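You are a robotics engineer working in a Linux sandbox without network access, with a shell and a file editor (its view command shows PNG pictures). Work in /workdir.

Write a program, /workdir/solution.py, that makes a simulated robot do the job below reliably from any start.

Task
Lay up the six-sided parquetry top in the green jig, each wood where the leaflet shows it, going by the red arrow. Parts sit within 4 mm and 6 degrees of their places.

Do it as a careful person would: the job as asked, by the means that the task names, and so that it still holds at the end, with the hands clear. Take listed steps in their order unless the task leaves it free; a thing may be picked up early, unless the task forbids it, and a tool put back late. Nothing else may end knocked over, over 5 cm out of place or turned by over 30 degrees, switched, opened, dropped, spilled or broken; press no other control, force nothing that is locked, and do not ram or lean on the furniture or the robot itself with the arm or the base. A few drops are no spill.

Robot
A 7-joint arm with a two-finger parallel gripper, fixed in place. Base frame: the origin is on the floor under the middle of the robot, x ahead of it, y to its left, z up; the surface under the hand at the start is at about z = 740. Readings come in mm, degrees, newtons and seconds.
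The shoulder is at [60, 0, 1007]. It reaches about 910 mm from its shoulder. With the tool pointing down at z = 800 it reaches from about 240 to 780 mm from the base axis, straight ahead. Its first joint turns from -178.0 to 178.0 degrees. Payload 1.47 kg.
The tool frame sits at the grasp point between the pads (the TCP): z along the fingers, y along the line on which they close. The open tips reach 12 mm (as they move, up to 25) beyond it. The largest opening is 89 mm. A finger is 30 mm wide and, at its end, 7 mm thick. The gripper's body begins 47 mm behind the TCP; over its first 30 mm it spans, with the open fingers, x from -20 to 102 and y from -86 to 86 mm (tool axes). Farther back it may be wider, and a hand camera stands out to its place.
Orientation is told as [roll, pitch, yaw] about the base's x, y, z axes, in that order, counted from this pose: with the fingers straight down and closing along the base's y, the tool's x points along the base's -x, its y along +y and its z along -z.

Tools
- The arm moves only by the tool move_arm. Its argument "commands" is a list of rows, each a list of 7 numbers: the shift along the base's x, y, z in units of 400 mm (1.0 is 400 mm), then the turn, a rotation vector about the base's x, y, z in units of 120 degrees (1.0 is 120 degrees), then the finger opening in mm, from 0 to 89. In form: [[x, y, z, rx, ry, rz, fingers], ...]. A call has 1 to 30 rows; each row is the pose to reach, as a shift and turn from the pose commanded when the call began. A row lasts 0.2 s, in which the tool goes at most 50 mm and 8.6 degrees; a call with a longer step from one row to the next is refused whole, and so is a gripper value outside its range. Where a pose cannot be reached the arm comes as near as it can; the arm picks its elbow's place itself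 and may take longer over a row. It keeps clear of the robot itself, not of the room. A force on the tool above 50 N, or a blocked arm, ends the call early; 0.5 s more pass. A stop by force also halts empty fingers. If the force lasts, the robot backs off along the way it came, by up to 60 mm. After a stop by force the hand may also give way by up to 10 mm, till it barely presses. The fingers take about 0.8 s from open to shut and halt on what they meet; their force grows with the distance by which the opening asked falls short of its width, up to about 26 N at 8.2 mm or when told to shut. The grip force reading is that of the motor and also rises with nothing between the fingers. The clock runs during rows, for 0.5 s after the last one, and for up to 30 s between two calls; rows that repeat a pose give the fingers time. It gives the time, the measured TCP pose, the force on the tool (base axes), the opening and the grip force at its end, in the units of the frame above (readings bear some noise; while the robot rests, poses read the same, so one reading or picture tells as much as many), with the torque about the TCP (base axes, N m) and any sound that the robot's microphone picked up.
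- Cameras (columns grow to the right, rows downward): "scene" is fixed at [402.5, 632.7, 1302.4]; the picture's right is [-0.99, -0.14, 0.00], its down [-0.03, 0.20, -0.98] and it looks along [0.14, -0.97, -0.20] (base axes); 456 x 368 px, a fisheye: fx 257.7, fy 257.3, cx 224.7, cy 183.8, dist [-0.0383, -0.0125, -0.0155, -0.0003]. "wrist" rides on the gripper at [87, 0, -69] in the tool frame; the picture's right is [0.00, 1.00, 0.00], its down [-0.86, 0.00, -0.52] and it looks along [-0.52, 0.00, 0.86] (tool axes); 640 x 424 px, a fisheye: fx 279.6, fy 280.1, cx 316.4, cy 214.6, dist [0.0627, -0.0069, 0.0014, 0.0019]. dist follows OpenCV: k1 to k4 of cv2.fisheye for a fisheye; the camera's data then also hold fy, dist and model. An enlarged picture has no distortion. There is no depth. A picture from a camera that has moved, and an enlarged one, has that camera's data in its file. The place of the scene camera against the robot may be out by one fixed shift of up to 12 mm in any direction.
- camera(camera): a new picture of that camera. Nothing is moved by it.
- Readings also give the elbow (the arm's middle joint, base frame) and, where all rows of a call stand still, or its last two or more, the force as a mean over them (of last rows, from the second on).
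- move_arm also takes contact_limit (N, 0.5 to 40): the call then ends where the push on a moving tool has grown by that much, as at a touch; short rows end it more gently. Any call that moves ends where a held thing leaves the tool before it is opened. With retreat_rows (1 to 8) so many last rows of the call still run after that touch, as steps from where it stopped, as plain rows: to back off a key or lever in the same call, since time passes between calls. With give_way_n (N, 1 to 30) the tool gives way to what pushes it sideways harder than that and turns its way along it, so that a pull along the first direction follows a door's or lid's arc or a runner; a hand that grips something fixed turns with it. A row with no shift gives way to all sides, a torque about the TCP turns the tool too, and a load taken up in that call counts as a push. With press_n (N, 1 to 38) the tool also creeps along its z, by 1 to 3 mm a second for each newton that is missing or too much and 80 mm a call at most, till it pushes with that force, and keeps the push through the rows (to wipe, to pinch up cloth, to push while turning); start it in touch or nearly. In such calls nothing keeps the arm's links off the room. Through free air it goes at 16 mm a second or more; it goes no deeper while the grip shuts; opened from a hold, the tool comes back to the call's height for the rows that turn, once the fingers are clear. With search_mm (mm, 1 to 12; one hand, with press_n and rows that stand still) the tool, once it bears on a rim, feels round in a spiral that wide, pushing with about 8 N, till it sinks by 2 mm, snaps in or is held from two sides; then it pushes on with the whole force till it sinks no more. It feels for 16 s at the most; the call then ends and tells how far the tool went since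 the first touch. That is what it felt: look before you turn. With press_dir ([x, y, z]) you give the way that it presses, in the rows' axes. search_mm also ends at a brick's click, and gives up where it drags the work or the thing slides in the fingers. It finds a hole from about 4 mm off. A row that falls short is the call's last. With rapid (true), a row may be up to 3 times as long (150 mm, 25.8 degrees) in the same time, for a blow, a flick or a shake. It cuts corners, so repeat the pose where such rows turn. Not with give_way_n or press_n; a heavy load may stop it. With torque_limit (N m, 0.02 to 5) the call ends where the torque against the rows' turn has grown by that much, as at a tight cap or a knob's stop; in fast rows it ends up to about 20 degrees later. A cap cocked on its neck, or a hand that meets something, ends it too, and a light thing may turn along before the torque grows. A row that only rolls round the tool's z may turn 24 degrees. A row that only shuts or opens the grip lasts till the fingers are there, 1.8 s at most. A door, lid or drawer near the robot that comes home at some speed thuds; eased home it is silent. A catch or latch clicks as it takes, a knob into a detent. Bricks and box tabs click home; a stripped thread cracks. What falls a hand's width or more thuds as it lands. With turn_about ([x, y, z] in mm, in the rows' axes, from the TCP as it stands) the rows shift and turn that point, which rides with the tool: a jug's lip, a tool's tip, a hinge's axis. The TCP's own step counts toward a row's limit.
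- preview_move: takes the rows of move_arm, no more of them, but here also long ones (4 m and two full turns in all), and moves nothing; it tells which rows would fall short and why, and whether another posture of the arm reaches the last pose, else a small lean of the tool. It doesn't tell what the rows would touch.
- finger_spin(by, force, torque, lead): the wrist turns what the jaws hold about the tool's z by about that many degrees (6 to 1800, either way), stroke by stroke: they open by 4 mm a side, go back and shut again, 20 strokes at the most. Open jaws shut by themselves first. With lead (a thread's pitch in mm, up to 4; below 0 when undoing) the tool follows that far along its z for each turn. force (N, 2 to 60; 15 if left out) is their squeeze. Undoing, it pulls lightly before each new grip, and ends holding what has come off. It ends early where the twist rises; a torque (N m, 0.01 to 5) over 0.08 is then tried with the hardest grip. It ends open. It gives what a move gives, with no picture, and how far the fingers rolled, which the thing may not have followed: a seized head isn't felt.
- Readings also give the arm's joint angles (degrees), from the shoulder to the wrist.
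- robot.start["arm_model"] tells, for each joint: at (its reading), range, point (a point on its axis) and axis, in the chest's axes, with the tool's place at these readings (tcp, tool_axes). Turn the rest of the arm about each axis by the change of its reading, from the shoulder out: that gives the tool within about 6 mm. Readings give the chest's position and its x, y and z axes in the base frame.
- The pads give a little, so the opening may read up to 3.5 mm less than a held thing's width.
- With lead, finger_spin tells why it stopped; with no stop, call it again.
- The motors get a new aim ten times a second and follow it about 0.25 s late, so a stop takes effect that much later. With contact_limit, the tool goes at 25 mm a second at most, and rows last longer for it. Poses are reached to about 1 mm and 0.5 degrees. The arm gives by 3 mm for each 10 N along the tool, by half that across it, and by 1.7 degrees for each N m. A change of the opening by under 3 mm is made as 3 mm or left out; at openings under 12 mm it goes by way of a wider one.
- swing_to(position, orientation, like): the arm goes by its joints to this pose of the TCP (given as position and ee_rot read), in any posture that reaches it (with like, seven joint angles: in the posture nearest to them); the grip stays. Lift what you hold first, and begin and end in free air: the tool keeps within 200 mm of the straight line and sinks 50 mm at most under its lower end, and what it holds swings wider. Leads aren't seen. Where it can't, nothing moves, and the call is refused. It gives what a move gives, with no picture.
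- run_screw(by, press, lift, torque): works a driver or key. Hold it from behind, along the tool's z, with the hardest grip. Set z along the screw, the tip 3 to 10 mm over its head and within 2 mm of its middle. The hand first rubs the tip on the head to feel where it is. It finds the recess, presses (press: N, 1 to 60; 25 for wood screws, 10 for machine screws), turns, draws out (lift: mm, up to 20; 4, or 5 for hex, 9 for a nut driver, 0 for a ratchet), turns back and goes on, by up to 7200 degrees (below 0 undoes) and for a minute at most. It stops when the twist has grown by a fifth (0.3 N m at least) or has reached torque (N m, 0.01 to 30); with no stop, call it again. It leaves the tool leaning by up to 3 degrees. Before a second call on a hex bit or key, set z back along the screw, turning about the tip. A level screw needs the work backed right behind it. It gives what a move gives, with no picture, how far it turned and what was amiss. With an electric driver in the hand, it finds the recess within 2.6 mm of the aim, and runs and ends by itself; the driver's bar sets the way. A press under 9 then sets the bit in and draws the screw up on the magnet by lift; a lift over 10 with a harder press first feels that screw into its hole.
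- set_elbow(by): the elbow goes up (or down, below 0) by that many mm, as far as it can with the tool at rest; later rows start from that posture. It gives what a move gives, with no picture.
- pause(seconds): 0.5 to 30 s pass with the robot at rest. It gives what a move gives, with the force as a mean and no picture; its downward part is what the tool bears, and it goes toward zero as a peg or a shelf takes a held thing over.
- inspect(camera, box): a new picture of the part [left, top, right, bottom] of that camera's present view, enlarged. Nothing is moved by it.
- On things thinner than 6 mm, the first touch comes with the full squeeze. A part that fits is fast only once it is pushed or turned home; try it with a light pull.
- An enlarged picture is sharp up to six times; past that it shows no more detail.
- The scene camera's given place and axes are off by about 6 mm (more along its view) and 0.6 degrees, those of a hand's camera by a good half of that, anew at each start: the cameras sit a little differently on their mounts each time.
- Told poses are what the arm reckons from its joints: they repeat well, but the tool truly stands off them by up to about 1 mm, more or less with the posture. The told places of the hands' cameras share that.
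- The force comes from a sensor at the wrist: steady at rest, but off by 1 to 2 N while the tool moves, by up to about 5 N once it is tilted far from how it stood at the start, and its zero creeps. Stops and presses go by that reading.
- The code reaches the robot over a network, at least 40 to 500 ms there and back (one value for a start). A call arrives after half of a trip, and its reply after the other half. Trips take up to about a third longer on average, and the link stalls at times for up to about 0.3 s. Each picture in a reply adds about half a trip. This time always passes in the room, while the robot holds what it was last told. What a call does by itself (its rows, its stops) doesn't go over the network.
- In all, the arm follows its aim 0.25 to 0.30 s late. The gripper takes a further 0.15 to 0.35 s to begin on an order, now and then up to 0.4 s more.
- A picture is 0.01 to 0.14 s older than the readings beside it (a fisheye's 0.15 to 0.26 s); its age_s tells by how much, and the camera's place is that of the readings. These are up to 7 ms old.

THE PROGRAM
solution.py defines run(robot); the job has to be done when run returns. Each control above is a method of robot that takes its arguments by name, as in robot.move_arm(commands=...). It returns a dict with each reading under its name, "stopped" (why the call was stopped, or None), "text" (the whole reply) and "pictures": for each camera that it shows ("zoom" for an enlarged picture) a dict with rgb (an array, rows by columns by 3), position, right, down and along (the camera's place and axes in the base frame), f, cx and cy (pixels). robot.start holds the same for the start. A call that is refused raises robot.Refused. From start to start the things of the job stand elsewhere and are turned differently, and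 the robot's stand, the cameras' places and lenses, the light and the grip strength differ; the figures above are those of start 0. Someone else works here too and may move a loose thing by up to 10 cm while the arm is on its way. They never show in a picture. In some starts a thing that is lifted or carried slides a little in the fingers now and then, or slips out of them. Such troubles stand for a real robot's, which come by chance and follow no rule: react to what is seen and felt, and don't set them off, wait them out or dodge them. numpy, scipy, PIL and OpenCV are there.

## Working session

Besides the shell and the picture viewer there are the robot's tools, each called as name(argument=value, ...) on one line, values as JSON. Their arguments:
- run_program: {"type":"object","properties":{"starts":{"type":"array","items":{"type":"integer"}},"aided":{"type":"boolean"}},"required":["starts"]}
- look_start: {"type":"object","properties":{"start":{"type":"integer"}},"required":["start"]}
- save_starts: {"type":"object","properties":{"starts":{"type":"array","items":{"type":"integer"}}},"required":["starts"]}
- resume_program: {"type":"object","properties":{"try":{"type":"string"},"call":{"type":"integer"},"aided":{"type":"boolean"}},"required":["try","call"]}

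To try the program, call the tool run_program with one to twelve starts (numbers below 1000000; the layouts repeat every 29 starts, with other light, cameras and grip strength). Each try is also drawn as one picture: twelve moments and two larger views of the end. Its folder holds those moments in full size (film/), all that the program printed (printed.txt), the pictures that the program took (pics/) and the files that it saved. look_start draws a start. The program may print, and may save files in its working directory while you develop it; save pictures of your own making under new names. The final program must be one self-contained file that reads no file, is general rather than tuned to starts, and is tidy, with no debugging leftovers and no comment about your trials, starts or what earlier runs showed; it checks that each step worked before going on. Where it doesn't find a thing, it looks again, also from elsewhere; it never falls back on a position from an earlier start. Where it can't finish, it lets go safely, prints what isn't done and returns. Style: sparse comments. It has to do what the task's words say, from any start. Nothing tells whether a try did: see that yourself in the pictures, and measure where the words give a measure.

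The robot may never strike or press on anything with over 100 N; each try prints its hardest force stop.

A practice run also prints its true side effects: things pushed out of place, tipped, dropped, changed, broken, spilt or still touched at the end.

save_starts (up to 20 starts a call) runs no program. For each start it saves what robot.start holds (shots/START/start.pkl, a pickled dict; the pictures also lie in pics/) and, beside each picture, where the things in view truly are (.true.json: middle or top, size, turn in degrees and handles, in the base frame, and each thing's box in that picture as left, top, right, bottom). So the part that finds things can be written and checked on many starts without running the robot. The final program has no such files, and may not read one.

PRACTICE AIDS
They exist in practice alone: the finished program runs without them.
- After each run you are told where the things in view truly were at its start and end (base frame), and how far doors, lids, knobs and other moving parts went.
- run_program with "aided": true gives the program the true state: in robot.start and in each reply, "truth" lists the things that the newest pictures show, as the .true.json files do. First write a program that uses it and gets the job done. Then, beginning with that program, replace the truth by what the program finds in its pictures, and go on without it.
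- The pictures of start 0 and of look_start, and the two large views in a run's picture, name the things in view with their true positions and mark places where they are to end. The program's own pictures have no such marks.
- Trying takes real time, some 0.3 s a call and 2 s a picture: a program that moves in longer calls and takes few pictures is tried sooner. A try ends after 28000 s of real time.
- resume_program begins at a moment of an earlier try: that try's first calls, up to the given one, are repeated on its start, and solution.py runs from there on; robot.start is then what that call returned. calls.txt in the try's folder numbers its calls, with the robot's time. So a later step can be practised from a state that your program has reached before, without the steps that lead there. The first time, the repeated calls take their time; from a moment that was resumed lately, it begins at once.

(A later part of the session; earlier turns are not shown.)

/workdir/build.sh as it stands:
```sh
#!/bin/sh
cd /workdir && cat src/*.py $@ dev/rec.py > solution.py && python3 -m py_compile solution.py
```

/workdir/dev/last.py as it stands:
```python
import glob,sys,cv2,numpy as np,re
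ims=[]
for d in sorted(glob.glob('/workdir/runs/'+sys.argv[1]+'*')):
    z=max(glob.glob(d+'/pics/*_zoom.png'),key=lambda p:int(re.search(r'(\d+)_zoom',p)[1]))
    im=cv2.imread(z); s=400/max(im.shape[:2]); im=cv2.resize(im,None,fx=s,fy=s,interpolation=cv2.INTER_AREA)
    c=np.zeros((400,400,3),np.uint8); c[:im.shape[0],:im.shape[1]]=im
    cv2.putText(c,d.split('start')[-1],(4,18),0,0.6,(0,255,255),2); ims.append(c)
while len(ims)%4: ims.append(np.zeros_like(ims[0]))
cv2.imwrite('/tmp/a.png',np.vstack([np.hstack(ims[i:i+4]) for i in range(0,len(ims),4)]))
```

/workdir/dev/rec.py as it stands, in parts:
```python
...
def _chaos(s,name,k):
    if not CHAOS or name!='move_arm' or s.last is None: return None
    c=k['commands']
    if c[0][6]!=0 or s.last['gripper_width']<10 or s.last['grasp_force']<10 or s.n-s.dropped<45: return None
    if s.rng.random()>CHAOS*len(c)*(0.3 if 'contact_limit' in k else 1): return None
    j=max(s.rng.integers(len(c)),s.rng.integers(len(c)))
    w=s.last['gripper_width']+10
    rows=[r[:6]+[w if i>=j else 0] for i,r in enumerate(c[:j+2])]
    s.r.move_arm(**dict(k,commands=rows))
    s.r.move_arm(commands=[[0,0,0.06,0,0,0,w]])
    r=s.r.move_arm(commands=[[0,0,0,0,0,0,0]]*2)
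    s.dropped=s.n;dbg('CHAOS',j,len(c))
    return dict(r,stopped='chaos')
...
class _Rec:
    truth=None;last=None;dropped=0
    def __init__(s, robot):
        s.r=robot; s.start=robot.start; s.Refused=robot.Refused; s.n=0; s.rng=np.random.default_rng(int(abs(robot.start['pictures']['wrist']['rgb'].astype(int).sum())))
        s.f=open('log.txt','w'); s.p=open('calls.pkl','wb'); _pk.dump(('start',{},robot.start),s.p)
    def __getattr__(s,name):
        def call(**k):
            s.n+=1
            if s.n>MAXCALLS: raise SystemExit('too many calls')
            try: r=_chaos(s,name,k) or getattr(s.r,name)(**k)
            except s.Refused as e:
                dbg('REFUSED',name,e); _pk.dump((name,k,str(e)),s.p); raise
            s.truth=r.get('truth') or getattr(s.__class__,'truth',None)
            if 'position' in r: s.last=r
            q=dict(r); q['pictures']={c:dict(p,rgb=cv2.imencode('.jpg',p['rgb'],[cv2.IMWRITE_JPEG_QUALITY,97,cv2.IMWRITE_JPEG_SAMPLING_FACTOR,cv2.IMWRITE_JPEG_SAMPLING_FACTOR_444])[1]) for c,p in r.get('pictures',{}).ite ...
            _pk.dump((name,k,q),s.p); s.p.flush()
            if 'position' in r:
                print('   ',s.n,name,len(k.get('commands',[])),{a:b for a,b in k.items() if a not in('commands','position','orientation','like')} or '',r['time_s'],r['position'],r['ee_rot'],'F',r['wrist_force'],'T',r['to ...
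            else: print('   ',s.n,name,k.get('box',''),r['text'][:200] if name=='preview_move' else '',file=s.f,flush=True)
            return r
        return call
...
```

run_program(starts=[60,58,63,71,82,2947,2951,77], aided=true)

```text
start 60: the program ran to its end; ended at 838 s after 521 calls; force stops 0; side effects: none; picture: runs/031_start60/film.png
truly, at the start (base frame, mm): mitred border strip middle [657.0, 294.0, 750.0], turned -137.0 degrees; mitred border strip middle [514.0, 184.0, 750.0], turned -6.0 degrees; mitred border strip middle [424.0, 417.0, 750.0], turned 91.0 degrees; mitred border strip middle [510.0, -255.0, 750.0], turned -102.0 degrees; mitred border strip middle [590.0, -498.0, 750.0], turned -7.0 degrees; mitred border strip middle [675.0, -393.0, 750.0], turned -177.0 degrees; maple lozenge middle [553.0, 116.0, 750.0], turned -178.0 degrees; maple lozenge middle [305.0, 140.0, 750.0], turned 114.0 degrees; maple lozenge middle [392.0, -248.0, 750.0], turned -179.0 degrees; maple lozenge middle [399.0, 162.0, 750.0], turned -119.0 degrees; cherry lozenge middle [603.0, -141.0, 750.0], turned 58.0 degrees; cherry lozenge middle [255.0, -98.0, 750.0], turned -120.0 degrees; cherry lozenge middle [286.0, -247.0, 750.0], turned -58.0 degrees; cherry lozenge middle [523.0, 398.0, 750.0], turned -141.0 degrees; walnut lozenge middle [212.0, 303.0, 750.0], turned -102.0 degrees; walnut lozenge middle [473.0, -371.0, 750.0], turned 179.0 degrees
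truly, at the end (base frame, mm): mitred border strip middle [502.0, -5.0, 759.0], turned 120.0 degrees; mitred border strip middle [348.0, -94.0, 759.0], turned -60.0 degrees; mitred border strip middle [502.0, -94.0, 759.0], turned 60.0 degrees; mitred border strip middle [425.0, -139.0, 759.0], turned 0.0 degrees; mitred border strip middle [348.0, -5.0, 759.0], turned -120.0 degrees; mitred border strip middle [426.0, 40.0, 759.0], turned -180.0 degrees; maple lozenge middle [357.0, -49.0, 759.0], turned 90.0 degrees; maple lozenge middle [425.0, -88.0, 759.0], turned 90.0 degrees; maple lozenge middle [493.0, -50.0, 759.0], turned -90.0 degrees; maple lozenge middle [425.0, -10.0, 759.0], turned 90.0 degrees; cherry lozenge middle [392.0, -69.0, 759.0], turned -150.0 degrees; cherry lozenge middle [392.0, 9.0, 759.0], turned 29.0 degrees; cherry lozenge middle [458.0, -109.0, 759.0], turned 30.0 degrees; cherry lozenge middle [459.0, -30.0, 759.0], turned -150.0 degrees; walnut lozenge middle [392.0, -108.0, 759.0], turned 149.0 degrees; walnut lozenge middle [390.0, -30.0, 759.0], turned 150.0 degrees

start 58: the program ran to its end; ended at 842 s after 482 calls; force stops 0; side effects: none; picture: runs/031_start58/film.png
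truly, at the start (base frame, mm): mitred border strip middle [666.0, 170.0, 750.0], turned 107.0 degrees; mitred border strip middle [736.0, 392.0, 750.0], turned 46.0 degrees; mitred border strip middle [573.0, 515.0, 750.0], turned 43.0 degrees; mitred border strip middle [562.0, -135.0, 750.0], turned 13.0 degrees; mitred border strip middle [674.0, -24.0, 750.0], turned 89.0 degrees; mitred border strip middle [616.0, -368.0, 750.0], turned -149.0 degrees; maple lozenge middle [403.0, 273.0, 750.0], turned 171.0 degrees; maple lozenge middle [301.0, 215.0, 750.0], turned -45.0 degrees; maple lozenge middle [481.0, -402.0, 750.0], turned 13.0 degrees; maple lozenge middle [579.0, 240.0, 750.0], turned -169.0 degrees; cherry lozenge middle [458.0, -282.0, 750.0], turned 26.0 degrees; cherry lozenge middle [321.0, -376.0, 750.0], turned -18.0 degrees; cherry lozenge middle [333.0, -236.0, 750.0], turned 89.0 degrees; cherry lozenge middle [468.0, 198.0, 750.0], turned -3.0 degrees; walnut lozenge middle [531.0, 384.0, 750.0], turned 99.0 degrees; walnut lozenge middle [644.0, -208.0, 750.0], turned -179.0 degrees
truly, at the end (base frame, mm): mitred border strip middle [398.0, 95.0, 759.0], turned -120.0 degrees; mitred border strip middle [552.0, 6.0, 759.0], turned 60.0 degrees; mitred border strip middle [475.0, -39.0, 759.0], turned 0.0 degrees; mitred border strip middle [397.0, 6.0, 759.0], turned -60.0 degrees; mitred border strip middle [476.0, 140.0, 759.0], turned -180.0 degrees; mitred border strip middle [552.0, 95.0, 759.0], turned 120.0 degrees; maple lozenge middle [476.0, 89.0, 759.0], turned -90.0 degrees; maple lozenge middle [475.0, 10.0, 759.0], turned -90.0 degrees; maple lozenge middle [407.0, 50.0, 759.0], turned 90.0 degrees; maple lozenge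 middle [543.0, 50.0, 759.0], turned -90.0 degrees; cherry lozenge middle [441.0, 29.0, 759.0], turned 30.0 degrees; cherry lozenge middle [509.0, 69.0, 759.0], turned 30.0 degrees; cherry lozenge middle [509.0, -9.0, 759.0], turned -150.0 degrees; cherry lozenge middle [441.0, 109.0, 759.0], turned 30.0 degrees; walnut lozenge middle [509.0, 109.0, 759.0], turned -30.0 degrees; walnut lozenge middle [441.0, 70.0, 759.0], turned 151.0 degrees

start 63: the program ran to its end; ended at 978 s after 545 calls; force stops 0; side effects: none; picture: runs/031_start63/film.png
truly, at the start (base frame, mm): mitred border strip middle [344.0, 502.0, 750.0], turned 120.0 degrees; mitred border strip middle [471.0, 589.0, 750.0], turned 145.0 degrees; mitred border strip middle [222.0, 616.0, 750.0], turned 117.0 degrees; mitred border strip middle [732.0, 315.0, 750.0], turned 133.0 degrees; mitred border strip middle [647.0, 327.0, 750.0], turned -45.0 degrees; mitred border strip middle [737.0, 101.0, 750.0], turned 143.0 degrees; maple lozenge middle [153.0, 467.0, 750.0], turned 88.0 degrees; maple lozenge middle [388.0, 722.0, 750.0], turned -55.0 degrees; maple lozenge middle [555.0, -32.0, 750.0], turned -68.0 degrees; maple lozenge middle [99.0, 585.0, 750.0], turned 94.0 degrees; cherry lozenge middle [707.0, 27.0, 750.0], turned 123.0 degrees; cherry lozenge middle [524.0, 161.0, 750.0], turned -149.0 degrees; cherry lozenge middle [649.0, -90.0, 750.0], turned 156.0 degrees; cherry lozenge middle [301.0, 182.0, 750.0], turned 171.0 degrees; walnut lozenge middle [218.0, 371.0, 750.0], turned 139.0 degrees; walnut lozenge middle [609.0, 101.0, 750.0], turned 87.0 degrees
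truly, at the end (base frame, mm): mitred border strip middle [505.0, 238.0, 759.0], turned 45.0 degrees; mitred border strip middle [356.0, 278.0, 759.0], turned -75.0 degrees; mitred border strip middle [419.0, 215.0, 759.0], turned -15.0 degrees; mitred border strip middle [379.0, 364.0, 759.0], turned -135.0 degrees; mitred border strip middle [528.0, 324.0, 759.0], turned 105.0 degrees; mitred border strip middle [465.0, 387.0, 759.0], turned 165.0 degrees; maple lozenge middle [469.0, 273.0, 759.0], turned 135.0 degrees; maple lozenge middle [490.0, 348.0, 759.0], turned -45.0 degrees; maple lozenge middle [414.0, 328.0, 759.0], turned -45.0 degrees; maple lozenge middle [393.0, 253.0, 759.0], turned -45.0 degrees; cherry lozenge middle [452.0, 338.0, 759.0], turned -105.0 degrees; cherry lozenge middle [432.0, 264.0, 759.0], turned -105.0 degrees; cherry lozenge middle [377.0, 318.0, 759.0], turned -105.0 degrees; cherry lozenge middle [508.0, 284.0, 759.0], turned -105.0 degrees; walnut lozenge middle [480.0, 310.0, 759.0], turned 15.0 degrees; walnut lozenge middle [405.0, 291.0, 759.0], turned -165.0 degrees

start 71: the program ran to its end; ended at 754 s after 494 calls; force stops 0; side effects: none; picture: runs/031_start71/film.png
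truly, at the start (base frame, mm): mitred border strip middle [80.0, 458.0, 750.0], turned 38.0 degrees; mitred border strip middle [424.0, 574.0, 750.0], turned 151.0 degrees; mitred border strip middle [259.0, 659.0, 750.0], turned -43.0 degrees; mitred border strip middle [613.0, 414.0, 750.0], turned 147.0 degrees; mitred border strip middle [572.0, 111.0, 750.0], turned 105.0 degrees; mitred border strip middle [681.0, 324.0, 750.0], turned -147.0 degrees; maple lozenge middle [-116.0, 674.0, 750.0], turned -104.0 degrees; maple lozenge middle [66.0, 669.0, 750.0], turned -132.0 degrees; maple lozenge middle [486.0, 54.0, 750.0], turned 65.0 degrees; maple lozenge middle [206.0, 595.0, 750.0], turned 172.0 degrees; cherry lozenge middle [527.0, 342.0, 750.0], turned -38.0 degrees; cherry lozenge middle [308.0, 177.0, 750.0], turned -87.0 degrees; cherry lozenge middle [435.0, 138.0, 750.0], turned 85.0 degrees; cherry lozenge middle [168.0, 810.0, 750.0], turned 47.0 degrees; walnut lozenge middle [216.0, 272.0, 750.0], turned -96.0 degrees; walnut lozenge middle [405.0, 340.0, 750.0], turned 61.0 degrees
truly, at the end (base frame, mm): mitred border strip middle [277.0, 356.0, 759.0], turned -15.0 degrees; mitred border strip middle [363.0, 378.0, 759.0], turned 45.0 degrees; mitred border strip middle [237.0, 505.0, 759.0], turned -135.0 degrees; mitred border strip middle [214.0, 419.0, 759.0], turned -75.0 degrees; mitred border strip middle [324.0, 528.0, 759.0], turned 165.0 degrees; mitred border strip middle [387.0, 465.0, 759.0], turned 105.0 degrees; maple lozenge middle [253.0, 394.0, 759.0], turned 135.0 degrees; maple lozenge middle [348.0, 490.0, 759.0], turned 135.0 degrees; maple lozenge middle [328.0, 415.0, 759.0], turned 135.0 degrees; maple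 lozenge middle [274.0, 470.0, 759.0], turned 135.0 degrees; cherry lozenge middle [290.0, 405.0, 759.0], turned -105.0 degrees; cherry lozenge middle [366.0, 425.0, 759.0], turned -105.0 degrees; cherry lozenge middle [311.0, 480.0, 759.0], turned 75.0 degrees; cherry lozenge middle [235.0, 459.0, 759.0], turned 75.0 degrees; walnut lozenge middle [338.0, 452.0, 759.0], turned -165.0 degrees; walnut lozenge middle [263.0, 433.0, 759.0], turned 15.0 degrees

start 82: the program ran to its end; ended at 834 s after 538 calls; force stops 0; side effects: none; picture: runs/031_start82/film.png
truly, at the start (base frame, mm): mitred border strip middle [272.0, 654.0, 750.0], turned 67.0 degrees; mitred border strip middle [407.0, 587.0, 750.0], turned -157.0 degrees; mitred border strip middle [203.0, 747.0, 750.0], turned -90.0 degrees; mitred border strip middle [766.0, 336.0, 750.0], turned -47.0 degrees; mitred border strip middle [689.0, 291.0, 750.0], turned 133.0 degrees; mitred border strip middle [780.0, 96.0, 750.0], turned -27.0 degrees; maple lozenge middle [265.0, 441.0, 750.0], turned -138.0 degrees; maple lozenge middle [314.0, 530.0, 750.0], turned -35.0 degrees; maple lozenge middle [642.0, -62.0, 750.0], turned -105.0 degrees; maple lozenge middle [516.0, 540.0, 750.0], turned -63.0 degrees; cherry lozenge middle [673.0, 183.0, 750.0], turned -62.0 degrees; cherry lozenge middle [576.0, 88.0, 750.0], turned -73.0 degrees; cherry lozenge middle [698.0, 7.0, 750.0], turned -41.0 degrees; cherry lozenge middle [193.0, 579.0, 750.0], turned -30.0 degrees; walnut lozenge middle [105.0, 477.0, 750.0], turned -163.0 degrees; walnut lozenge middle [615.0, 451.0, 750.0], turned -74.0 degrees
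truly, at the end (base frame, mm): mitred border strip middle [419.0, 285.0, 759.0], turned -15.0 degrees; mitred border strip middle [465.0, 458.0, 759.0], turned 165.0 degrees; mitred border strip middle [505.0, 308.0, 759.0], turned 45.0 degrees; mitred border strip middle [356.0, 348.0, 759.0], turned -75.0 degrees; mitred border strip middle [379.0, 435.0, 759.0], turned -135.0 degrees; mitred border strip middle [528.0, 394.0, 759.0], turned 105.0 degrees; maple lozenge middle [414.0, 400.0, 759.0], turned 135.0 degrees; maple lozenge middle [490.0, 420.0, 759.0], turned -45.0 degrees; maple lozenge middle [470.0, 344.0, 759.0], turned -45.0 degrees; maple lozenge middle [394.0, 323.0, 759.0], turned -45.0 degrees; cherry lozenge middle [376.0, 389.0, 759.0], turned 75.0 degrees; cherry lozenge middle [452.0, 409.0, 759.0], turned -105.0 degrees; cherry lozenge middle [432.0, 334.0, 759.0], turned 75.0 degrees; cherry lozenge middle [507.0, 354.0, 759.0], turned 75.0 degrees; walnut lozenge middle [425.0, 437.0, 759.0], turned -165.0 degrees; walnut lozenge middle [403.0, 362.0, 759.0], turned -163.0 degrees

start 2947: the program ran to its end; ended at 876 s after 531 calls; force stops 0; side effects: none; picture: runs/031_start2947/film.png
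truly, at the start (base frame, mm): mitred border strip middle [627.0, 441.0, 750.0], turned -34.0 degrees; mitred border strip middle [321.0, 621.0, 750.0], turned 28.0 degrees; mitred border strip middle [92.0, 682.0, 750.0], turned 5.0 degrees; mitred border strip middle [800.0, 199.0, 750.0], turned -149.0 degrees; mitred border strip middle [667.0, 305.0, 750.0], turned 153.0 degrees; mitred border strip middle [767.0, 361.0, 750.0], turned -162.0 degrees; maple lozenge middle [178.0, 525.0, 750.0], turned -49.0 degrees; maple lozenge middle [313.0, 792.0, 750.0], turned -104.0 degrees; maple lozenge middle [594.0, 30.0, 750.0], turned 39.0 degrees; maple lozenge middle [170.0, 812.0, 750.0], turned 13.0 degrees; cherry lozenge middle [677.0, 97.0, 750.0], turned -105.0 degrees; cherry lozenge middle [422.0, 165.0, 750.0], turned 130.0 degrees; cherry lozenge middle [501.0, 97.0, 750.0], turned -159.0 degrees; cherry lozenge middle [219.0, 742.0, 750.0], turned -127.0 degrees; walnut lozenge middle [338.0, 232.0, 750.0], turned -15.0 degrees; walnut lozenge middle [628.0, 210.0, 750.0], turned -70.0 degrees
truly, at the end (base frame, mm): mitred border strip middle [343.0, 470.0, 759.0], turned -135.0 degrees; mitred border strip middle [383.0, 320.0, 759.0], turned -15.0 degrees; mitred border strip middle [470.0, 344.0, 759.0], turned 45.0 degrees; mitred border strip middle [320.0, 384.0, 759.0], turned -75.0 degrees; mitred border strip middle [430.0, 493.0, 759.0], turned 165.0 degrees; mitred border strip middle [493.0, 430.0, 759.0], turned 105.0 degrees; maple lozenge middle [379.0, 434.0, 759.0], turned -45.0 degrees; maple lozenge middle [358.0, 358.0, 759.0], turned 135.0 degrees; maple lozenge middle [435.0, 379.0, 759.0], turned 136.0 degrees; maple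 lozenge middle [455.0, 455.0, 759.0], turned -45.0 degrees; cherry lozenge middle [417.0, 444.0, 759.0], turned -105.0 degrees; cherry lozenge middle [472.0, 390.0, 759.0], turned -105.0 degrees; cherry lozenge middle [396.0, 369.0, 759.0], turned -105.0 degrees; cherry lozenge middle [341.0, 423.0, 759.0], turned -105.0 degrees; walnut lozenge middle [425.0, 342.0, 759.0], turned 16.0 degrees; walnut lozenge middle [389.0, 473.0, 759.0], turned 15.0 degrees

start 2951: the program ran to its end; ended at 869 s after 500 calls; force stops 0; side effects: none; picture: runs/031_start2951/film.png
truly, at the start (base frame, mm): mitred border strip middle [713.0, -30.0, 750.0], turned -94.0 degrees; mitred border strip middle [651.0, 386.0, 750.0], turned -85.0 degrees; mitred border strip middle [669.0, 536.0, 750.0], turned -20.0 degrees; mitred border strip middle [609.0, -130.0, 750.0], turned -94.0 degrees; mitred border strip middle [561.0, -299.0, 750.0], turned 119.0 degrees; mitred border strip middle [808.0, -198.0, 750.0], turned 89.0 degrees; maple lozenge middle [462.0, 401.0, 750.0], turned -125.0 degrees; maple lozenge middle [374.0, 259.0, 750.0], turned 133.0 degrees; maple lozenge middle [343.0, -246.0, 750.0], turned -13.0 degrees; maple lozenge middle [572.0, 311.0, 750.0], turned -150.0 degrees; cherry lozenge middle [346.0, 121.0, 750.0], turned -95.0 degrees; cherry lozenge middle [446.0, -204.0, 750.0], turned 91.0 degrees; cherry lozenge middle [402.0, -332.0, 750.0], turned -83.0 degrees; cherry lozenge middle [715.0, 184.0, 750.0], turned 130.0 degrees; walnut lozenge middle [368.0, 377.0, 750.0], turned -101.0 degrees; walnut lozenge middle [711.0, -181.0, 750.0], turned -14.0 degrees
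truly, at the end (base frame, mm): mitred border strip middle [447.0, 145.0, 759.0], turned -120.0 degrees; mitred border strip middle [525.0, 190.0, 759.0], turned -180.0 degrees; mitred border strip middle [525.0, 11.0, 759.0], turned 0.0 degrees; mitred border strip middle [447.0, 56.0, 759.0], turned -60.0 degrees; mitred border strip middle [602.0, 145.0, 759.0], turned 120.0 degrees; mitred border strip middle [602.0, 56.0, 759.0], turned 60.0 degrees; maple lozenge middle [593.0, 101.0, 759.0], turned -90.0 degrees; maple lozenge middle [525.0, 140.0, 759.0], turned 90.0 degrees; maple lozenge middle [525.0, 61.0, 759.0], turned -90.0 degrees; maple lozenge middle [457.0, 101.0, 759.0], turned -90.0 degrees; cherry lozenge middle [559.0, 42.0, 759.0], turned -150.0 degrees; cherry lozenge middle [559.0, 120.0, 759.0], turned -150.0 degrees; cherry lozenge middle [492.0, 81.0, 759.0], turned 30.0 degrees; cherry lozenge middle [491.0, 159.0, 759.0], turned -150.0 degrees; walnut lozenge middle [491.0, 41.0, 759.0], turned 149.0 degrees; walnut lozenge middle [492.0, 120.0, 759.0], turned -30.0 degrees

start 77: the program ran to its end; ended at 952 s after 515 calls; force stops 0; side effects: none; picture: runs/031_start77/film.png
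truly, at the start (base frame, mm): mitred border strip middle [674.0, 303.0, 750.0], turned -93.0 degrees; mitred border strip middle [767.0, 348.0, 750.0], turned 63.0 degrees; mitred border strip middle [732.0, 525.0, 750.0], turned -29.0 degrees; mitred border strip middle [503.0, -130.0, 750.0], turned 101.0 degrees; mitred border strip middle [731.0, -158.0, 750.0], turned 158.0 degrees; mitred border strip middle [811.0, -285.0, 750.0], turned -65.0 degrees; maple lozenge middle [505.0, 446.0, 750.0], turned 34.0 degrees; maple lozenge middle [784.0, 91.0, 750.0], turned -63.0 degrees; maple lozenge middle [420.0, -164.0, 750.0], turned 74.0 degrees; maple lozenge middle [530.0, 307.0, 750.0], turned -43.0 degrees; cherry lozenge middle [602.0, -231.0, 750.0], turned -111.0 degrees; cherry lozenge middle [609.0, -70.0, 750.0], turned 112.0 degrees; cherry lozenge middle [413.0, -58.0, 750.0], turned 17.0 degrees; cherry lozenge middle [403.0, 319.0, 750.0], turned 72.0 degrees; walnut lozenge middle [619.0, 430.0, 750.0], turned -16.0 degrees; walnut lozenge middle [746.0, -14.0, 750.0], turned 121.0 degrees
truly, at the end (base frame, mm): mitred border strip middle [575.0, 189.0, 759.0], turned 180.0 degrees; mitred border strip middle [497.0, 56.0, 759.0], turned -60.0 degrees; mitred border strip middle [653.0, 56.0, 759.0], turned 60.0 degrees; mitred border strip middle [652.0, 145.0, 759.0], turned 120.0 degrees; mitred border strip middle [498.0, 145.0, 759.0], turned -120.0 degrees; mitred border strip middle [576.0, 11.0, 759.0], turned 0.0 degrees; maple lozenge middle [507.0, 100.0, 759.0], turned -91.0 degrees; maple lozenge middle [643.0, 100.0, 759.0], turned -90.0 degrees; maple lozenge middle [576.0, 61.0, 759.0], turned 90.0 degrees; maple lozenge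 middle [574.0, 139.0, 759.0], turned -91.0 degrees; cherry lozenge middle [609.0, 120.0, 759.0], turned -151.0 degrees; cherry lozenge middle [541.0, 81.0, 759.0], turned -150.0 degrees; cherry lozenge middle [609.0, 42.0, 759.0], turned 30.0 degrees; cherry lozenge middle [541.0, 159.0, 759.0], turned 30.0 degrees; walnut lozenge middle [541.0, 120.0, 759.0], turned -31.0 degrees; walnut lozenge middle [609.0, 81.0, 759.0], turned 150.0 degrees
```

```bash
cd /workdir && grep -E "FACE|TROUBLE|survey|PLUCK|STRAY|GONE" runs/031*/log.txt | cut -c6-230; cat runs/031*/printed.txt; python3 dev/last.py 031
```

```text
031_start2947/log.txt:#35 survey {'strip': 6, 'maple': 4, 'cherry': 4, 'walnut': 4} [602, 363, 607, 510]
031_start2947/log.txt:#109 FACE True True 0.949999988079071 ([279.0, 580.0, 750.0], -34.0, 0)
031_start2947/log.txt:#113 FACE True True 0.9300000071525574 ([279.0, 580.0, 750.0], -34.0, 0)
031_start2947/log.txt:#138 TROUBLE a part slipped out of the fingers
031_start2947/log.txt:#145 STRAY strip 0.79 [763.25, 226.91, 751.65] yaw -148.41 tilt 1.61 true ([763.0, 227.0, 750.0], -149.0, 0)
031_start2947/log.txt:#147 FACE True True 0.9399999976158142 ([763.0, 227.0, 750.0], -149.0, 0)
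031_start2947/log.txt:#151 FACE True True 0.9599999785423279 ([763.0, 227.0, 750.0], -149.0, 0)
031_start2947/log.txt:#156 TROUBLE a part slipped out of the fingers
031_start2947/log.txt:#163 STRAY strip 0.85 [587.24, 356.19, 749.97] yaw -145.5 tilt 1.24 true ([587.0, 356.0, 750.0], -146.0, 0)
031_start2947/log.txt:#169 FACE True True 0.9599999785423279 ([587.0, 356.0, 750.0], -146.0, 0)
031_start2947/log.txt:#201 FACE True True 0.949999988079071 ([279.0, 580.0, 750.0], -162.0, 0)
031_start2947/log.txt:#203 FACE True True 0.9599999785423279 ([279.0, 580.0, 750.0], -162.0, 0)
031_start2951/log.txt:#38 survey {'strip': 6, 'maple': 4, 'cherry': 4, 'walnut': 4} [486, 606, 677, 419]
031_start2951/log.txt:#64 TROUBLE the grip missed
031_start2951/log.txt:#71 STRAY strip 0.84 [465.79, -307.9, 749.98] yaw 115.32 tilt 0.59 true ([467.0, -309.0, 750.0], 115.0, 0)
031_start2951/log.txt:#73 FACE True True 0.8700000047683716 ([467.0, -309.0, 750.0], 115.0, 0)
031_start2951/log.txt:#77 FACE True True 0.8899999856948853 ([467.0, -309.0, 750.0], 115.0, 0)
031_start2951/log.txt:#144 FACE True True 0.8999999761581421 ([591.0, 460.0, 750.0], -48.0, 0)
031_start2951/log.txt:#146 FACE True True 0.8700000047683716 ([591.0, 460.0, 750.0], -48.0, 0)
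031_start2951/log.txt:#173 FACE True True 0.949999988079071 ([739.0, -169.0, 750.0], 90.0, 0)
031_start2951/log.txt:#175 FACE True True 0.9599999785423279 ([739.0, -169.0, 750.0], 90.0, 0)
031_start58/log.txt:#38 survey {'strip': 6, 'maple': 4, 'cherry': 4, 'walnut': 4} [565, 608, 367, 620]
031_start58/log.txt:#40 FACE True True 0.8399999737739563 ([514.0, -188.0, 750.0], 14.0, 0)
031_start58/log.txt:#42 FACE True True 0.8799999952316284 ([514.0, -188.0, 750.0], 14.0, 0)
031_start58/log.txt:#138 FACE True True 0.9200000166893005 ([441.0, 359.0, 750.0], 3.0, 0)
031_start58/log.txt:#140 FACE True True 0.949999988079071 ([441.0, 359.0, 750.0], 3.0, 0)
031_start58/log.txt:#172 FACE True True 0.8299999833106995 ([600.0, -301.0, 750.0], 67.0, 0)
031_start58/log.txt:#174 FACE True True 0.8799999952316284 ([600.0, -301.0, 750.0], 67.0, 0)
031_start60/log.txt:#35 survey {'strip': 6, 'maple': 4, 'cherry': 4, 'walnut': 4} [420, 340, 554, 494]
031_start60/log.txt:#132 FACE True True 0.8700000047683716 ([581.0, -299.0, 750.0], 13.0, 0)
031_start60/log.txt:#134 FACE True True 0.949999988079071 ([581.0, -299.0, 750.0], 13.0, 0)
031_start60/log.txt:#166 FACE True True 0.9599999785423279 ([600.0, -320.0, 750.0], -177.0, 0)
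031_start60/log.txt:#168 FACE True True 0.9800000190734863 ([600.0, -320.0, 750.0], -177.0, 0)
031_start60/log.txt:#230 TROUBLE a part slipped out of the fingers
031_start60/log.txt:#238 STRAY maple 0.87 [391.57, -237.85, 750.33] yaw 156.87 tilt 2.43 true ([392.0, -238.0, 750.0], 157.0, 0)
031_start63/log.txt:#35 survey {'strip': 6, 'maple': 4, 'cherry': 4, 'walnut': 4} [484, 405, 857, 559]
031_start63/log.txt:#41 TROUBLE the grip missed
031_start63/log.txt:#48 STRAY strip 0.82 [353.64, 581.39, 749.37] yaw 119.99 tilt 1.22 true ([354.0, 581.0, 750.0], 120.0, 0)
031_start63/log.txt:#50 FACE True True 0.9700000286102295 ([354.0, 581.0, 750.0], 120.0, 0)
031_start63/log.txt:#59 TROUBLE a part slipped out of the fingers
031_start63/log.txt:#66 STRAY strip 0.88 [280.63, 493.6, 749.02] yaw 76.12 tilt 1.42 true ([281.0, 493.0, 750.0], 76.0, 0)
031_start63/log.txt:#68 FACE True True 0.9599999785423279 ([354.0, 581.0, 750.0], 120.0, 0)
031_start63/log.txt:#68 FACE True True 0.9399999976158142 ([281.0, 493.0, 750.0], 76.0, 0)
031_start63/log.txt:#72 FACE True True 0.9700000286102295 ([281.0, 493.0, 750.0], 76.0, 0)
031_start63/log.txt:#92 FACE True True 0.9700000286102295 ([354.0, 581.0, 750.0], 120.0, 0)
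031_start63/log.txt:#185 FACE True True 0.9599999785423279 ([381.0, 539.0, 750.0], 132.0, 0)
031_start63/log.txt:#187 FACE True True 0.9599999785423279 ([381.0, 539.0, 750.0], 132.0, 0)
031_start63/log.txt:#214 FACE True True 0.8999999761581421 ([465.0, 561.0, 750.0], 163.0, 0)
031_start63/log.txt:#216 FACE True True 0.8999999761581421 ([465.0, 561.0, 750.0], 163.0, 0)
031_start71/log.txt:#38 survey {'strip': 6, 'maple': 4, 'cherry': 4, 'walnut': 4} [572, 313, 484, 488]
031_start71/log.txt:#440 TROUBLE a part slipped out of the fingers
031_start71/log.txt:#447 STRAY walnut 0.9 [72.79, 526.27, 750.23] yaw -112.57 tilt 1.93 true ([338.0, 451.0, 759.0], -165.0, 0)
031_start77/log.txt:#36 survey {'strip': 6, 'maple': 4, 'cherry': 4, 'walnut': 4} [706, 715, 687, 604]
031_start77/log.txt:#110 FACE True True 0.949999988079071 ([521.0, -141.0, 750.0], 63.0, 0)
031_start77/log.txt:#112 FACE True True 0.9599999785423279 ([521.0, -141.0, 750.0], 63.0, 0)
031_start77/log.txt:#144 FACE True True 0.9599999785423279 ([540.0, -141.0, 750.0], -65.0, 0)
031_start77/log.txt:#146 FACE True True 0.9300000071525574 ([540.0, -141.0, 750.0], -65.0, 0)
031_start77/log.txt:#175 FACE True True 0.9300000071525574 ([624.0, 386.0, 750.0], -41.0, 0)
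031_start77/log.txt:#187 FACE True True 0.9300000071525574 ([540.0, -140.0, 750.0], -62.0, 0)
031_start77/log.txt:#189 FACE True True 0.9300000071525574 ([540.0, -140.0, 750.0], -62.0, 0)
031_start77/log.txt:#306 TROUBLE the grip missed
031_start77/log.txt:#313 STRAY cherry 0.89 [417.17, -113.8, 749.11] yaw 11.27 tilt 1.13 true ([417.0, -114.0, 750.0], 12.0, 0)
031_start77/log.txt:#446 TROUBLE a part slipped out of the fingers
031_start77/log.txt:#453 STRAY walnut 0.78 [741.43, 1.05, 750.21] yaw 118.02 tilt 3.01 true ([741.0, 1.0, 750.0], 118.0, 0)
031_start77/log.txt:#484 TROUBLE a part slipped out of the fingers
031_start77/log.txt:#491 STRAY walnut 0.85 [514.03, 498.82, 749.55] yaw 19.51 tilt 3.93 true ([541.0, 120.0, 759.0], -31.0, 0)
031_start82/log.txt:#35 survey {'strip': 6, 'maple': 4, 'cherry': 4, 'walnut': 4} [576, 478, 715, 573]
031_start82/log.txt:#101 TROUBLE the grip missed
031_start82/log.txt:#108 STRAY strip 0.79 [855.07, 71.8, 751.72] yaw -27.09 tilt 1.39 true ([855.0, 72.0, 750.0], -27.0, 0)
031_start82/log.txt:#110 FACE True True 0.9700000286102295 ([855.0, 72.0, 750.0], -27.0, 0)
031_start82/log.txt:#126 FACE True True 0.9800000190734863 ([480.0, 121.0, 750.0], -50.0, 0)
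031_start82/log.txt:#128 FACE True True 0.9700000286102295 ([480.0, 121.0, 750.0], -50.0, 0)
031_start82/log.txt:#158 FACE True True 0.9700000286102295 ([855.0, 72.0, 750.0], -27.0, 0)
031_start82/log.txt:#170 FACE True True 0.9800000190734863 ([480.0, 121.0, 750.0], -46.0, 0)
031_start82/log.txt:#172 FACE True True 0.9800000190734863 ([480.0, 121.0, 750.0], -46.0, 0)
031_start82/log.txt:#199 FACE True True 0.8899999856948853 ([691.0, 270.0, 750.0], -50.0, 0)
031_start82/log.txt:#201 FACE True True 0.8999999761581421 ([691.0, 270.0, 750.0], -50.0, 0)
031_start82/log.txt:#408 TROUBLE a part slipped out of the fingers
031_start82/log.txt:#415 STRAY cherry 0.82 [677.16, 181.85, 749.94] yaw -65.49 tilt 4.05 true ([677.0, 183.0, 750.0], -65.0, 0)
031_start82/log.txt:#426 TROUBLE a part slipped out of the fingers
031_start82/log.txt:#433 STRAY cherry 0.84 [661.64, 193.05, 749.79] yaw -57.25 tilt 1.23 true ([661.0, 194.0, 750.0], -57.0, 0)
```

View /tmp/a.png

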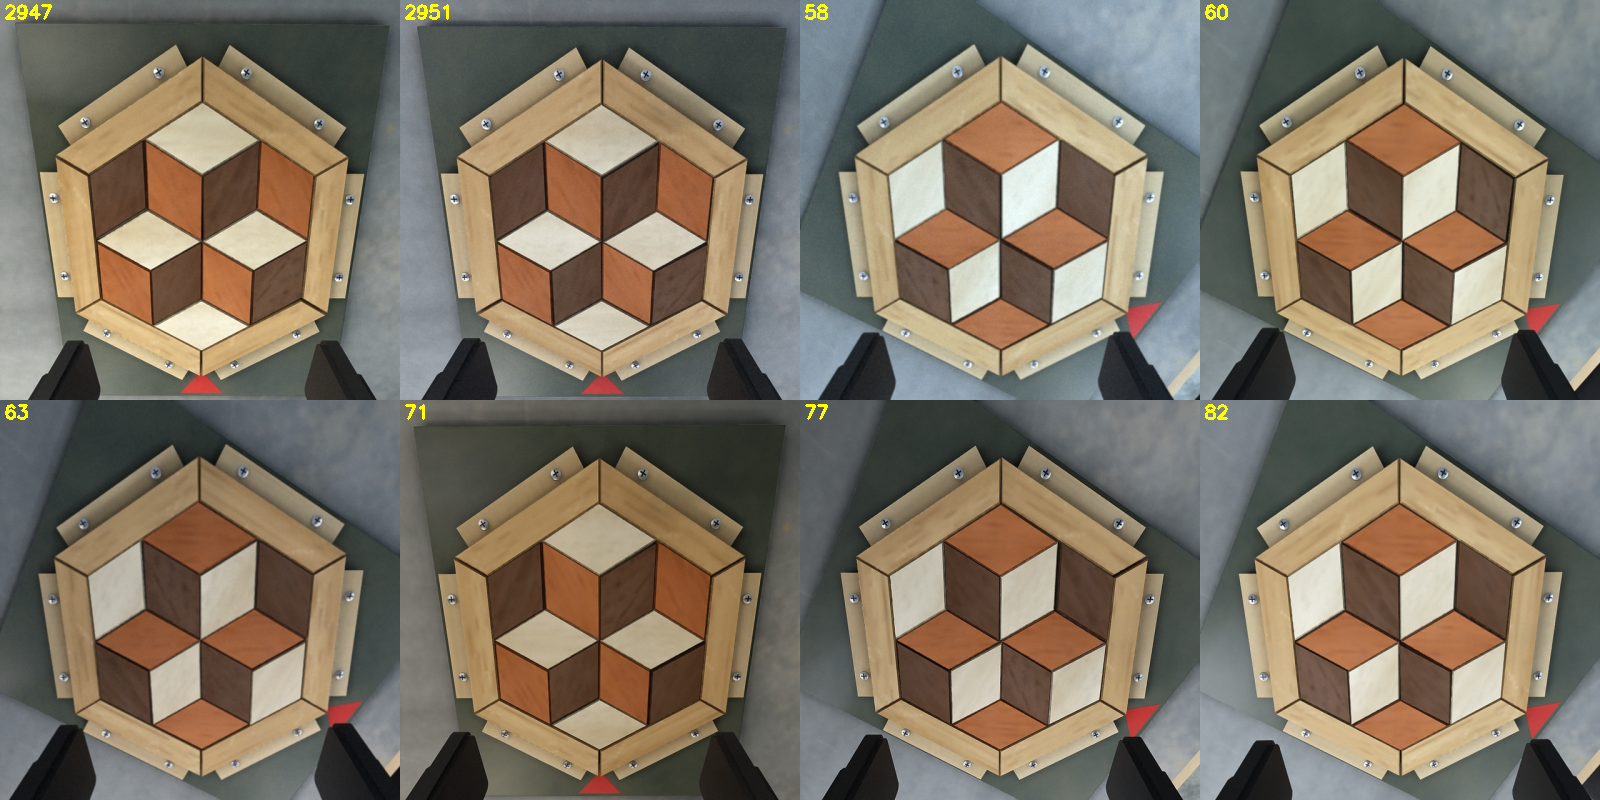

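```bash
cd /workdir && cat dev/chaos.py && ./build.sh dev/chaos.py && grep -n "^CHAOS" solution.py
```

```text
CHAOS=0.006
1895:CHAOS=0.006
1900:CHAOS=globals().get('CHAOS',0)
```

```bash
cd /workdir && cat > dev/chaos2.py <<'E'
CHAOS=0.02
STRIPS_ONLY=7
E
python3 - <<'E'
s=open('/workdir/dev/rec.py').read()
if 'STRIPS_ONLY' not in s:
    s=s.replace("    if s.rng.random()>CHAOS","    if globals().get('STRIPS_ONLY') and (s.last['gripper_width']>26 or s.drops>=STRIPS_ONLY): return None\n    if s.rng.random()>CHAOS")
    s=s.replace("s.dropped=s.n;","s.dropped=s.n;s.drops+=1;").replace("dropped=0","dropped=0;drops=0")
    open('/workdir/dev/rec.py','w').write(s)
E
./build.sh dev/chaos2.py && grep -n "STRIPS_ONLY" solution.py
```

```text
1896:STRIPS_ONLY=7
1906:    if globals().get('STRIPS_ONLY') and (s.last['gripper_width']>26 or s.drops>=STRIPS_ONLY): return None
```

run_program(starts=[59,64,66,73], aided=true)

```text
start 59: the program ran to its end; ended at 1511 s after 792 calls; force stops 0; side effects: none; picture: runs/032_start59/film.png
truly, at the start (base frame, mm): mitred border strip middle [664.0, 164.0, 750.0], turned 81.0 degrees; mitred border strip middle [659.0, 323.0, 750.0], turned -20.0 degrees; mitred border strip middle [522.0, 322.0, 750.0], turned 135.0 degrees; mitred border strip middle [559.0, -174.0, 750.0], turned -35.0 degrees; mitred border strip middle [656.0, -159.0, 750.0], turned 73.0 degrees; mitred border strip middle [748.0, -247.0, 750.0], turned -130.0 degrees; maple lozenge middle [326.0, 495.0, 750.0], turned -170.0 degrees; maple lozenge middle [519.0, 449.0, 750.0], turned -13.0 degrees; maple lozenge middle [549.0, -306.0, 750.0], turned 65.0 degrees; maple lozenge middle [640.0, 426.0, 750.0], turned 69.0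 degrees; cherry lozenge middle [545.0, -433.0, 750.0], turned 156.0 degrees; cherry lozenge middle [335.0, -166.0, 750.0], turned 62.0 degrees; cherry lozenge middle [411.0, -381.0, 750.0], turned 18.0 degrees; cherry lozenge middle [385.0, 214.0, 750.0], turned -116.0 degrees; walnut lozenge middle [376.0, 329.0, 750.0], turned -160.0 degrees; walnut lozenge middle [657.0, 31.0, 750.0], turned 82.0 degrees
truly, at the end (base frame, mm): mitred border strip middle [476.0, -39.0, 759.0], turned 0.0 degrees; mitred border strip middle [552.0, 5.0, 759.0], turned 60.0 degrees; mitred border strip middle [553.0, 95.0, 759.0], turned 120.0 degrees; mitred border strip middle [397.0, 6.0, 759.0], turned -60.0 degrees; mitred border strip middle [476.0, 140.0, 759.0], turned -180.0 degrees; mitred border strip middle [398.0, 95.0, 759.0], turned -120.0 degrees; maple lozenge middle [476.0, 89.0, 759.0], turned 90.0 degrees; maple lozenge middle [543.0, 50.0, 759.0], turned -90.0 degrees; maple lozenge middle [475.0, 10.0, 759.0], turned 90.0 degrees; maple lozenge middle [407.0, 50.0, 759.0], turned 90.0 degrees; cherry lozenge middle [510.0, -9.0, 759.0], turned -150.0 degrees; cherry lozenge middle [441.0, 109.0, 759.0], turned -150.0 degrees; cherry lozenge middle [442.0, 32.0, 759.0], turned 29.0 degrees; cherry lozenge middle [509.0, 69.0, 759.0], turned -150.0 degrees; walnut lozenge middle [441.0, -9.0, 759.0], turned 150.0 degrees; walnut lozenge middle [510.0, 31.0, 759.0], turned 150.0 degrees

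start 64: the program ran to its end; ended at 1132 s after 745 calls; force stops 0; side effects: none; picture: runs/032_start64/film.png
truly, at the start (base frame, mm): mitred border strip middle [154.0, 698.0, 750.0], turned -74.0 degrees; mitred border strip middle [379.0, 499.0, 750.0], turned 7.0 degrees; mitred border strip middle [343.0, 628.0, 750.0], turned -61.0 degrees; mitred border strip middle [698.0, 195.0, 750.0], turned 153.0 degrees; mitred border strip middle [555.0, 465.0, 750.0], turned -59.0 degrees; mitred border strip middle [843.0, 211.0, 750.0], turned -124.0 degrees; maple lozenge middle [272.0, 426.0, 750.0], turned -98.0 degrees; maple lozenge middle [326.0, 175.0, 750.0], turned -19.0 degrees; maple lozenge middle [467.0, 32.0, 750.0], turned 156.0 degrees; maple lozenge middle [108.0, 427.0, 750.0], turned -37.0 degrees; cherry lozenge middle [723.0, 67.0, 750.0], turned -39.0 degrees; cherry lozenge middle [585.0, -53.0, 750.0], turned 179.0 degrees; cherry lozenge middle [699.0, 299.0, 750.0], turned -41.0 degrees; cherry lozenge middle [178.0, 526.0, 750.0], turned -48.0 degrees; walnut lozenge middle [207.0, 313.0, 750.0], turned -91.0 degrees; walnut lozenge middle [631.0, 156.0, 750.0], turned -52.0 degrees
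truly, at the end (base frame, mm): mitred border strip middle [528.0, 324.0, 759.0], turned 105.0 degrees; mitred border strip middle [419.0, 214.0, 759.0], turned -15.0 degrees; mitred border strip middle [356.0, 278.0, 759.0], turned -75.0 degrees; mitred border strip middle [465.0, 387.0, 759.0], turned 165.0 degrees; mitred border strip middle [378.0, 363.0, 759.0], turned -135.0 degrees; mitred border strip middle [505.0, 237.0, 759.0], turned 45.0 degrees; maple lozenge middle [490.0, 349.0, 759.0], turned 135.0 degrees; maple lozenge middle [469.0, 274.0, 759.0], turned -44.0 degrees; maple lozenge middle [415.0, 329.0, 759.0], turned -45.0 degrees; maple lozenge middle [394.0, 253.0, 759.0], turned -45.0 degrees; cherry lozenge middle [452.0, 339.0, 759.0], turned 76.0 degrees; cherry lozenge middle [508.0, 283.0, 759.0], turned -104.0 degrees; cherry lozenge middle [376.0, 318.0, 759.0], turned 76.0 degrees; cherry lozenge middle [431.0, 262.0, 759.0], turned -105.0 degrees; walnut lozenge middle [479.0, 311.0, 759.0], turned -164.0 degrees; walnut lozenge middle [404.0, 292.0, 759.0], turned 15.0 degrees

start 66: the program ran to its end; ended at 1045 s after 598 calls; force stops 0; side effects: none; picture: runs/032_start66/film.png
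truly, at the start (base frame, mm): mitred border strip middle [339.0, 528.0, 750.0], turned -31.0 degrees; mitred border strip middle [418.0, 569.0, 750.0], turned -5.0 degrees; mitred border strip middle [54.0, 695.0, 750.0], turned 120.0 degrees; mitred border strip middle [747.0, 22.0, 750.0], turned 67.0 degrees; mitred border strip middle [662.0, 386.0, 750.0], turned -64.0 degrees; mitred border strip middle [620.0, 68.0, 750.0], turned -34.0 degrees; maple lozenge middle [157.0, 542.0, 750.0], turned -120.0 degrees; maple lozenge middle [523.0, 457.0, 750.0], turned -64.0 degrees; maple lozenge middle [564.0, -70.0, 750.0], turned -93.0 degrees; maple lozenge middle [240.0, 693.0, 750.0], turned -112.0 degrees; cherry lozenge middle [821.0, 170.0, 750.0], turned 33.0 degrees; cherry lozenge middle [690.0, 213.0, 750.0], turned -52.0 degrees; cherry lozenge middle [568.0, 244.0, 750.0], turned 135.0 degrees; cherry lozenge middle [255.0, 486.0, 750.0], turned -87.0 degrees; walnut lozenge middle [149.0, 323.0, 750.0], turned 11.0 degrees; walnut lozenge middle [764.0, 286.0, 750.0], turned -69.0 degrees
truly, at the end (base frame, mm): mitred border strip middle [430.0, 422.0, 759.0], turned 165.0 degrees; mitred border strip middle [470.0, 273.0, 759.0], turned 45.0 degrees; mitred border strip middle [493.0, 359.0, 759.0], turned 105.0 degrees; mitred border strip middle [344.0, 399.0, 759.0], turned -135.0 degrees; mitred border strip middle [320.0, 313.0, 759.0], turned -75.0 degrees; mitred border strip middle [384.0, 250.0, 759.0], turned -15.0 degrees; maple lozenge middle [379.0, 364.0, 759.0], turned 135.0 degrees; maple lozenge middle [358.0, 289.0, 759.0], turned -44.0 degrees; maple lozenge middle [434.0, 308.0, 759.0], turned -45.0 degrees; maple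 lozenge middle [454.0, 384.0, 759.0], turned 135.0 degrees; cherry lozenge middle [341.0, 354.0, 759.0], turned 75.0 degrees; cherry lozenge middle [417.0, 374.0, 759.0], turned -105.0 degrees; cherry lozenge middle [397.0, 298.0, 759.0], turned 75.0 degrees; cherry lozenge middle [472.0, 318.0, 759.0], turned -105.0 degrees; walnut lozenge middle [425.0, 270.0, 759.0], turned 14.0 degrees; walnut lozenge middle [389.0, 402.0, 759.0], turned 15.0 degrees

start 73: the program ran to its end; ended at 1070 s after 728 calls; force stops 0; side effects: none; picture: runs/032_start73/film.png
truly, at the start (base frame, mm): mitred border strip middle [750.0, 247.0, 750.0], turned 66.0 degrees; mitred border strip middle [453.0, 169.0, 750.0], turned 81.0 degrees; mitred border strip middle [674.0, 352.0, 750.0], turned 109.0 degrees; mitred border strip middle [592.0, -250.0, 750.0], turned -94.0 degrees; mitred border strip middle [684.0, -195.0, 750.0], turned -80.0 degrees; mitred border strip middle [494.0, -545.0, 750.0], turned -119.0 degrees; maple lozenge middle [631.0, 246.0, 750.0], turned 163.0 degrees; maple lozenge middle [368.0, 366.0, 750.0], turned -150.0 degrees; maple lozenge middle [322.0, -400.0, 750.0], turned 148.0 degrees; maple lozenge middle [542.0, 388.0, 750.0], turned 53.0 degrees; cherry lozenge middle [606.0, -437.0, 750.0], turned 163.0 degrees; cherry lozenge middle [318.0, -231.0, 750.0], turned -101.0 degrees; cherry lozenge middle [518.0, -242.0, 750.0], turned -43.0 degrees; cherry lozenge middle [643.0, -3.0, 750.0], turned 62.0 degrees; walnut lozenge middle [362.0, 133.0, 750.0], turned 68.0 degrees; walnut lozenge middle [413.0, -314.0, 750.0], turned -9.0 degrees
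truly, at the end (base frame, mm): mitred border strip middle [398.0, -5.0, 759.0], turned -120.0 degrees; mitred border strip middle [398.0, -95.0, 759.0], turned -60.0 degrees; mitred border strip middle [552.0, -5.0, 759.0], turned 120.0 degrees; mitred border strip middle [474.0, -139.0, 759.0], turned 0.0 degrees; mitred border strip middle [552.0, -95.0, 759.0], turned 60.0 degrees; mitred border strip middle [474.0, 39.0, 759.0], turned 180.0 degrees; maple lozenge middle [407.0, -50.0, 759.0], turned -91.0 degrees; maple lozenge middle [475.0, -11.0, 759.0], turned -90.0 degrees; maple lozenge middle [476.0, -89.0, 759.0], turned -90.0 degrees; maple lozenge middle [543.0, -49.0, 759.0], turned 90.0 degrees; cherry lozenge middle [509.0, -109.0, 759.0], turned -150.0 degrees; cherry lozenge middle [509.0, -30.0, 759.0], turned 30.0 degrees; cherry lozenge middle [441.0, 9.0, 759.0], turned 30.0 degrees; cherry lozenge middle [441.0, -68.0, 759.0], turned 29.0 degrees; walnut lozenge middle [509.0, 9.0, 759.0], turned -30.0 degrees; walnut lozenge middle [509.0, -69.0, 759.0], turned -30.0 degrees
```

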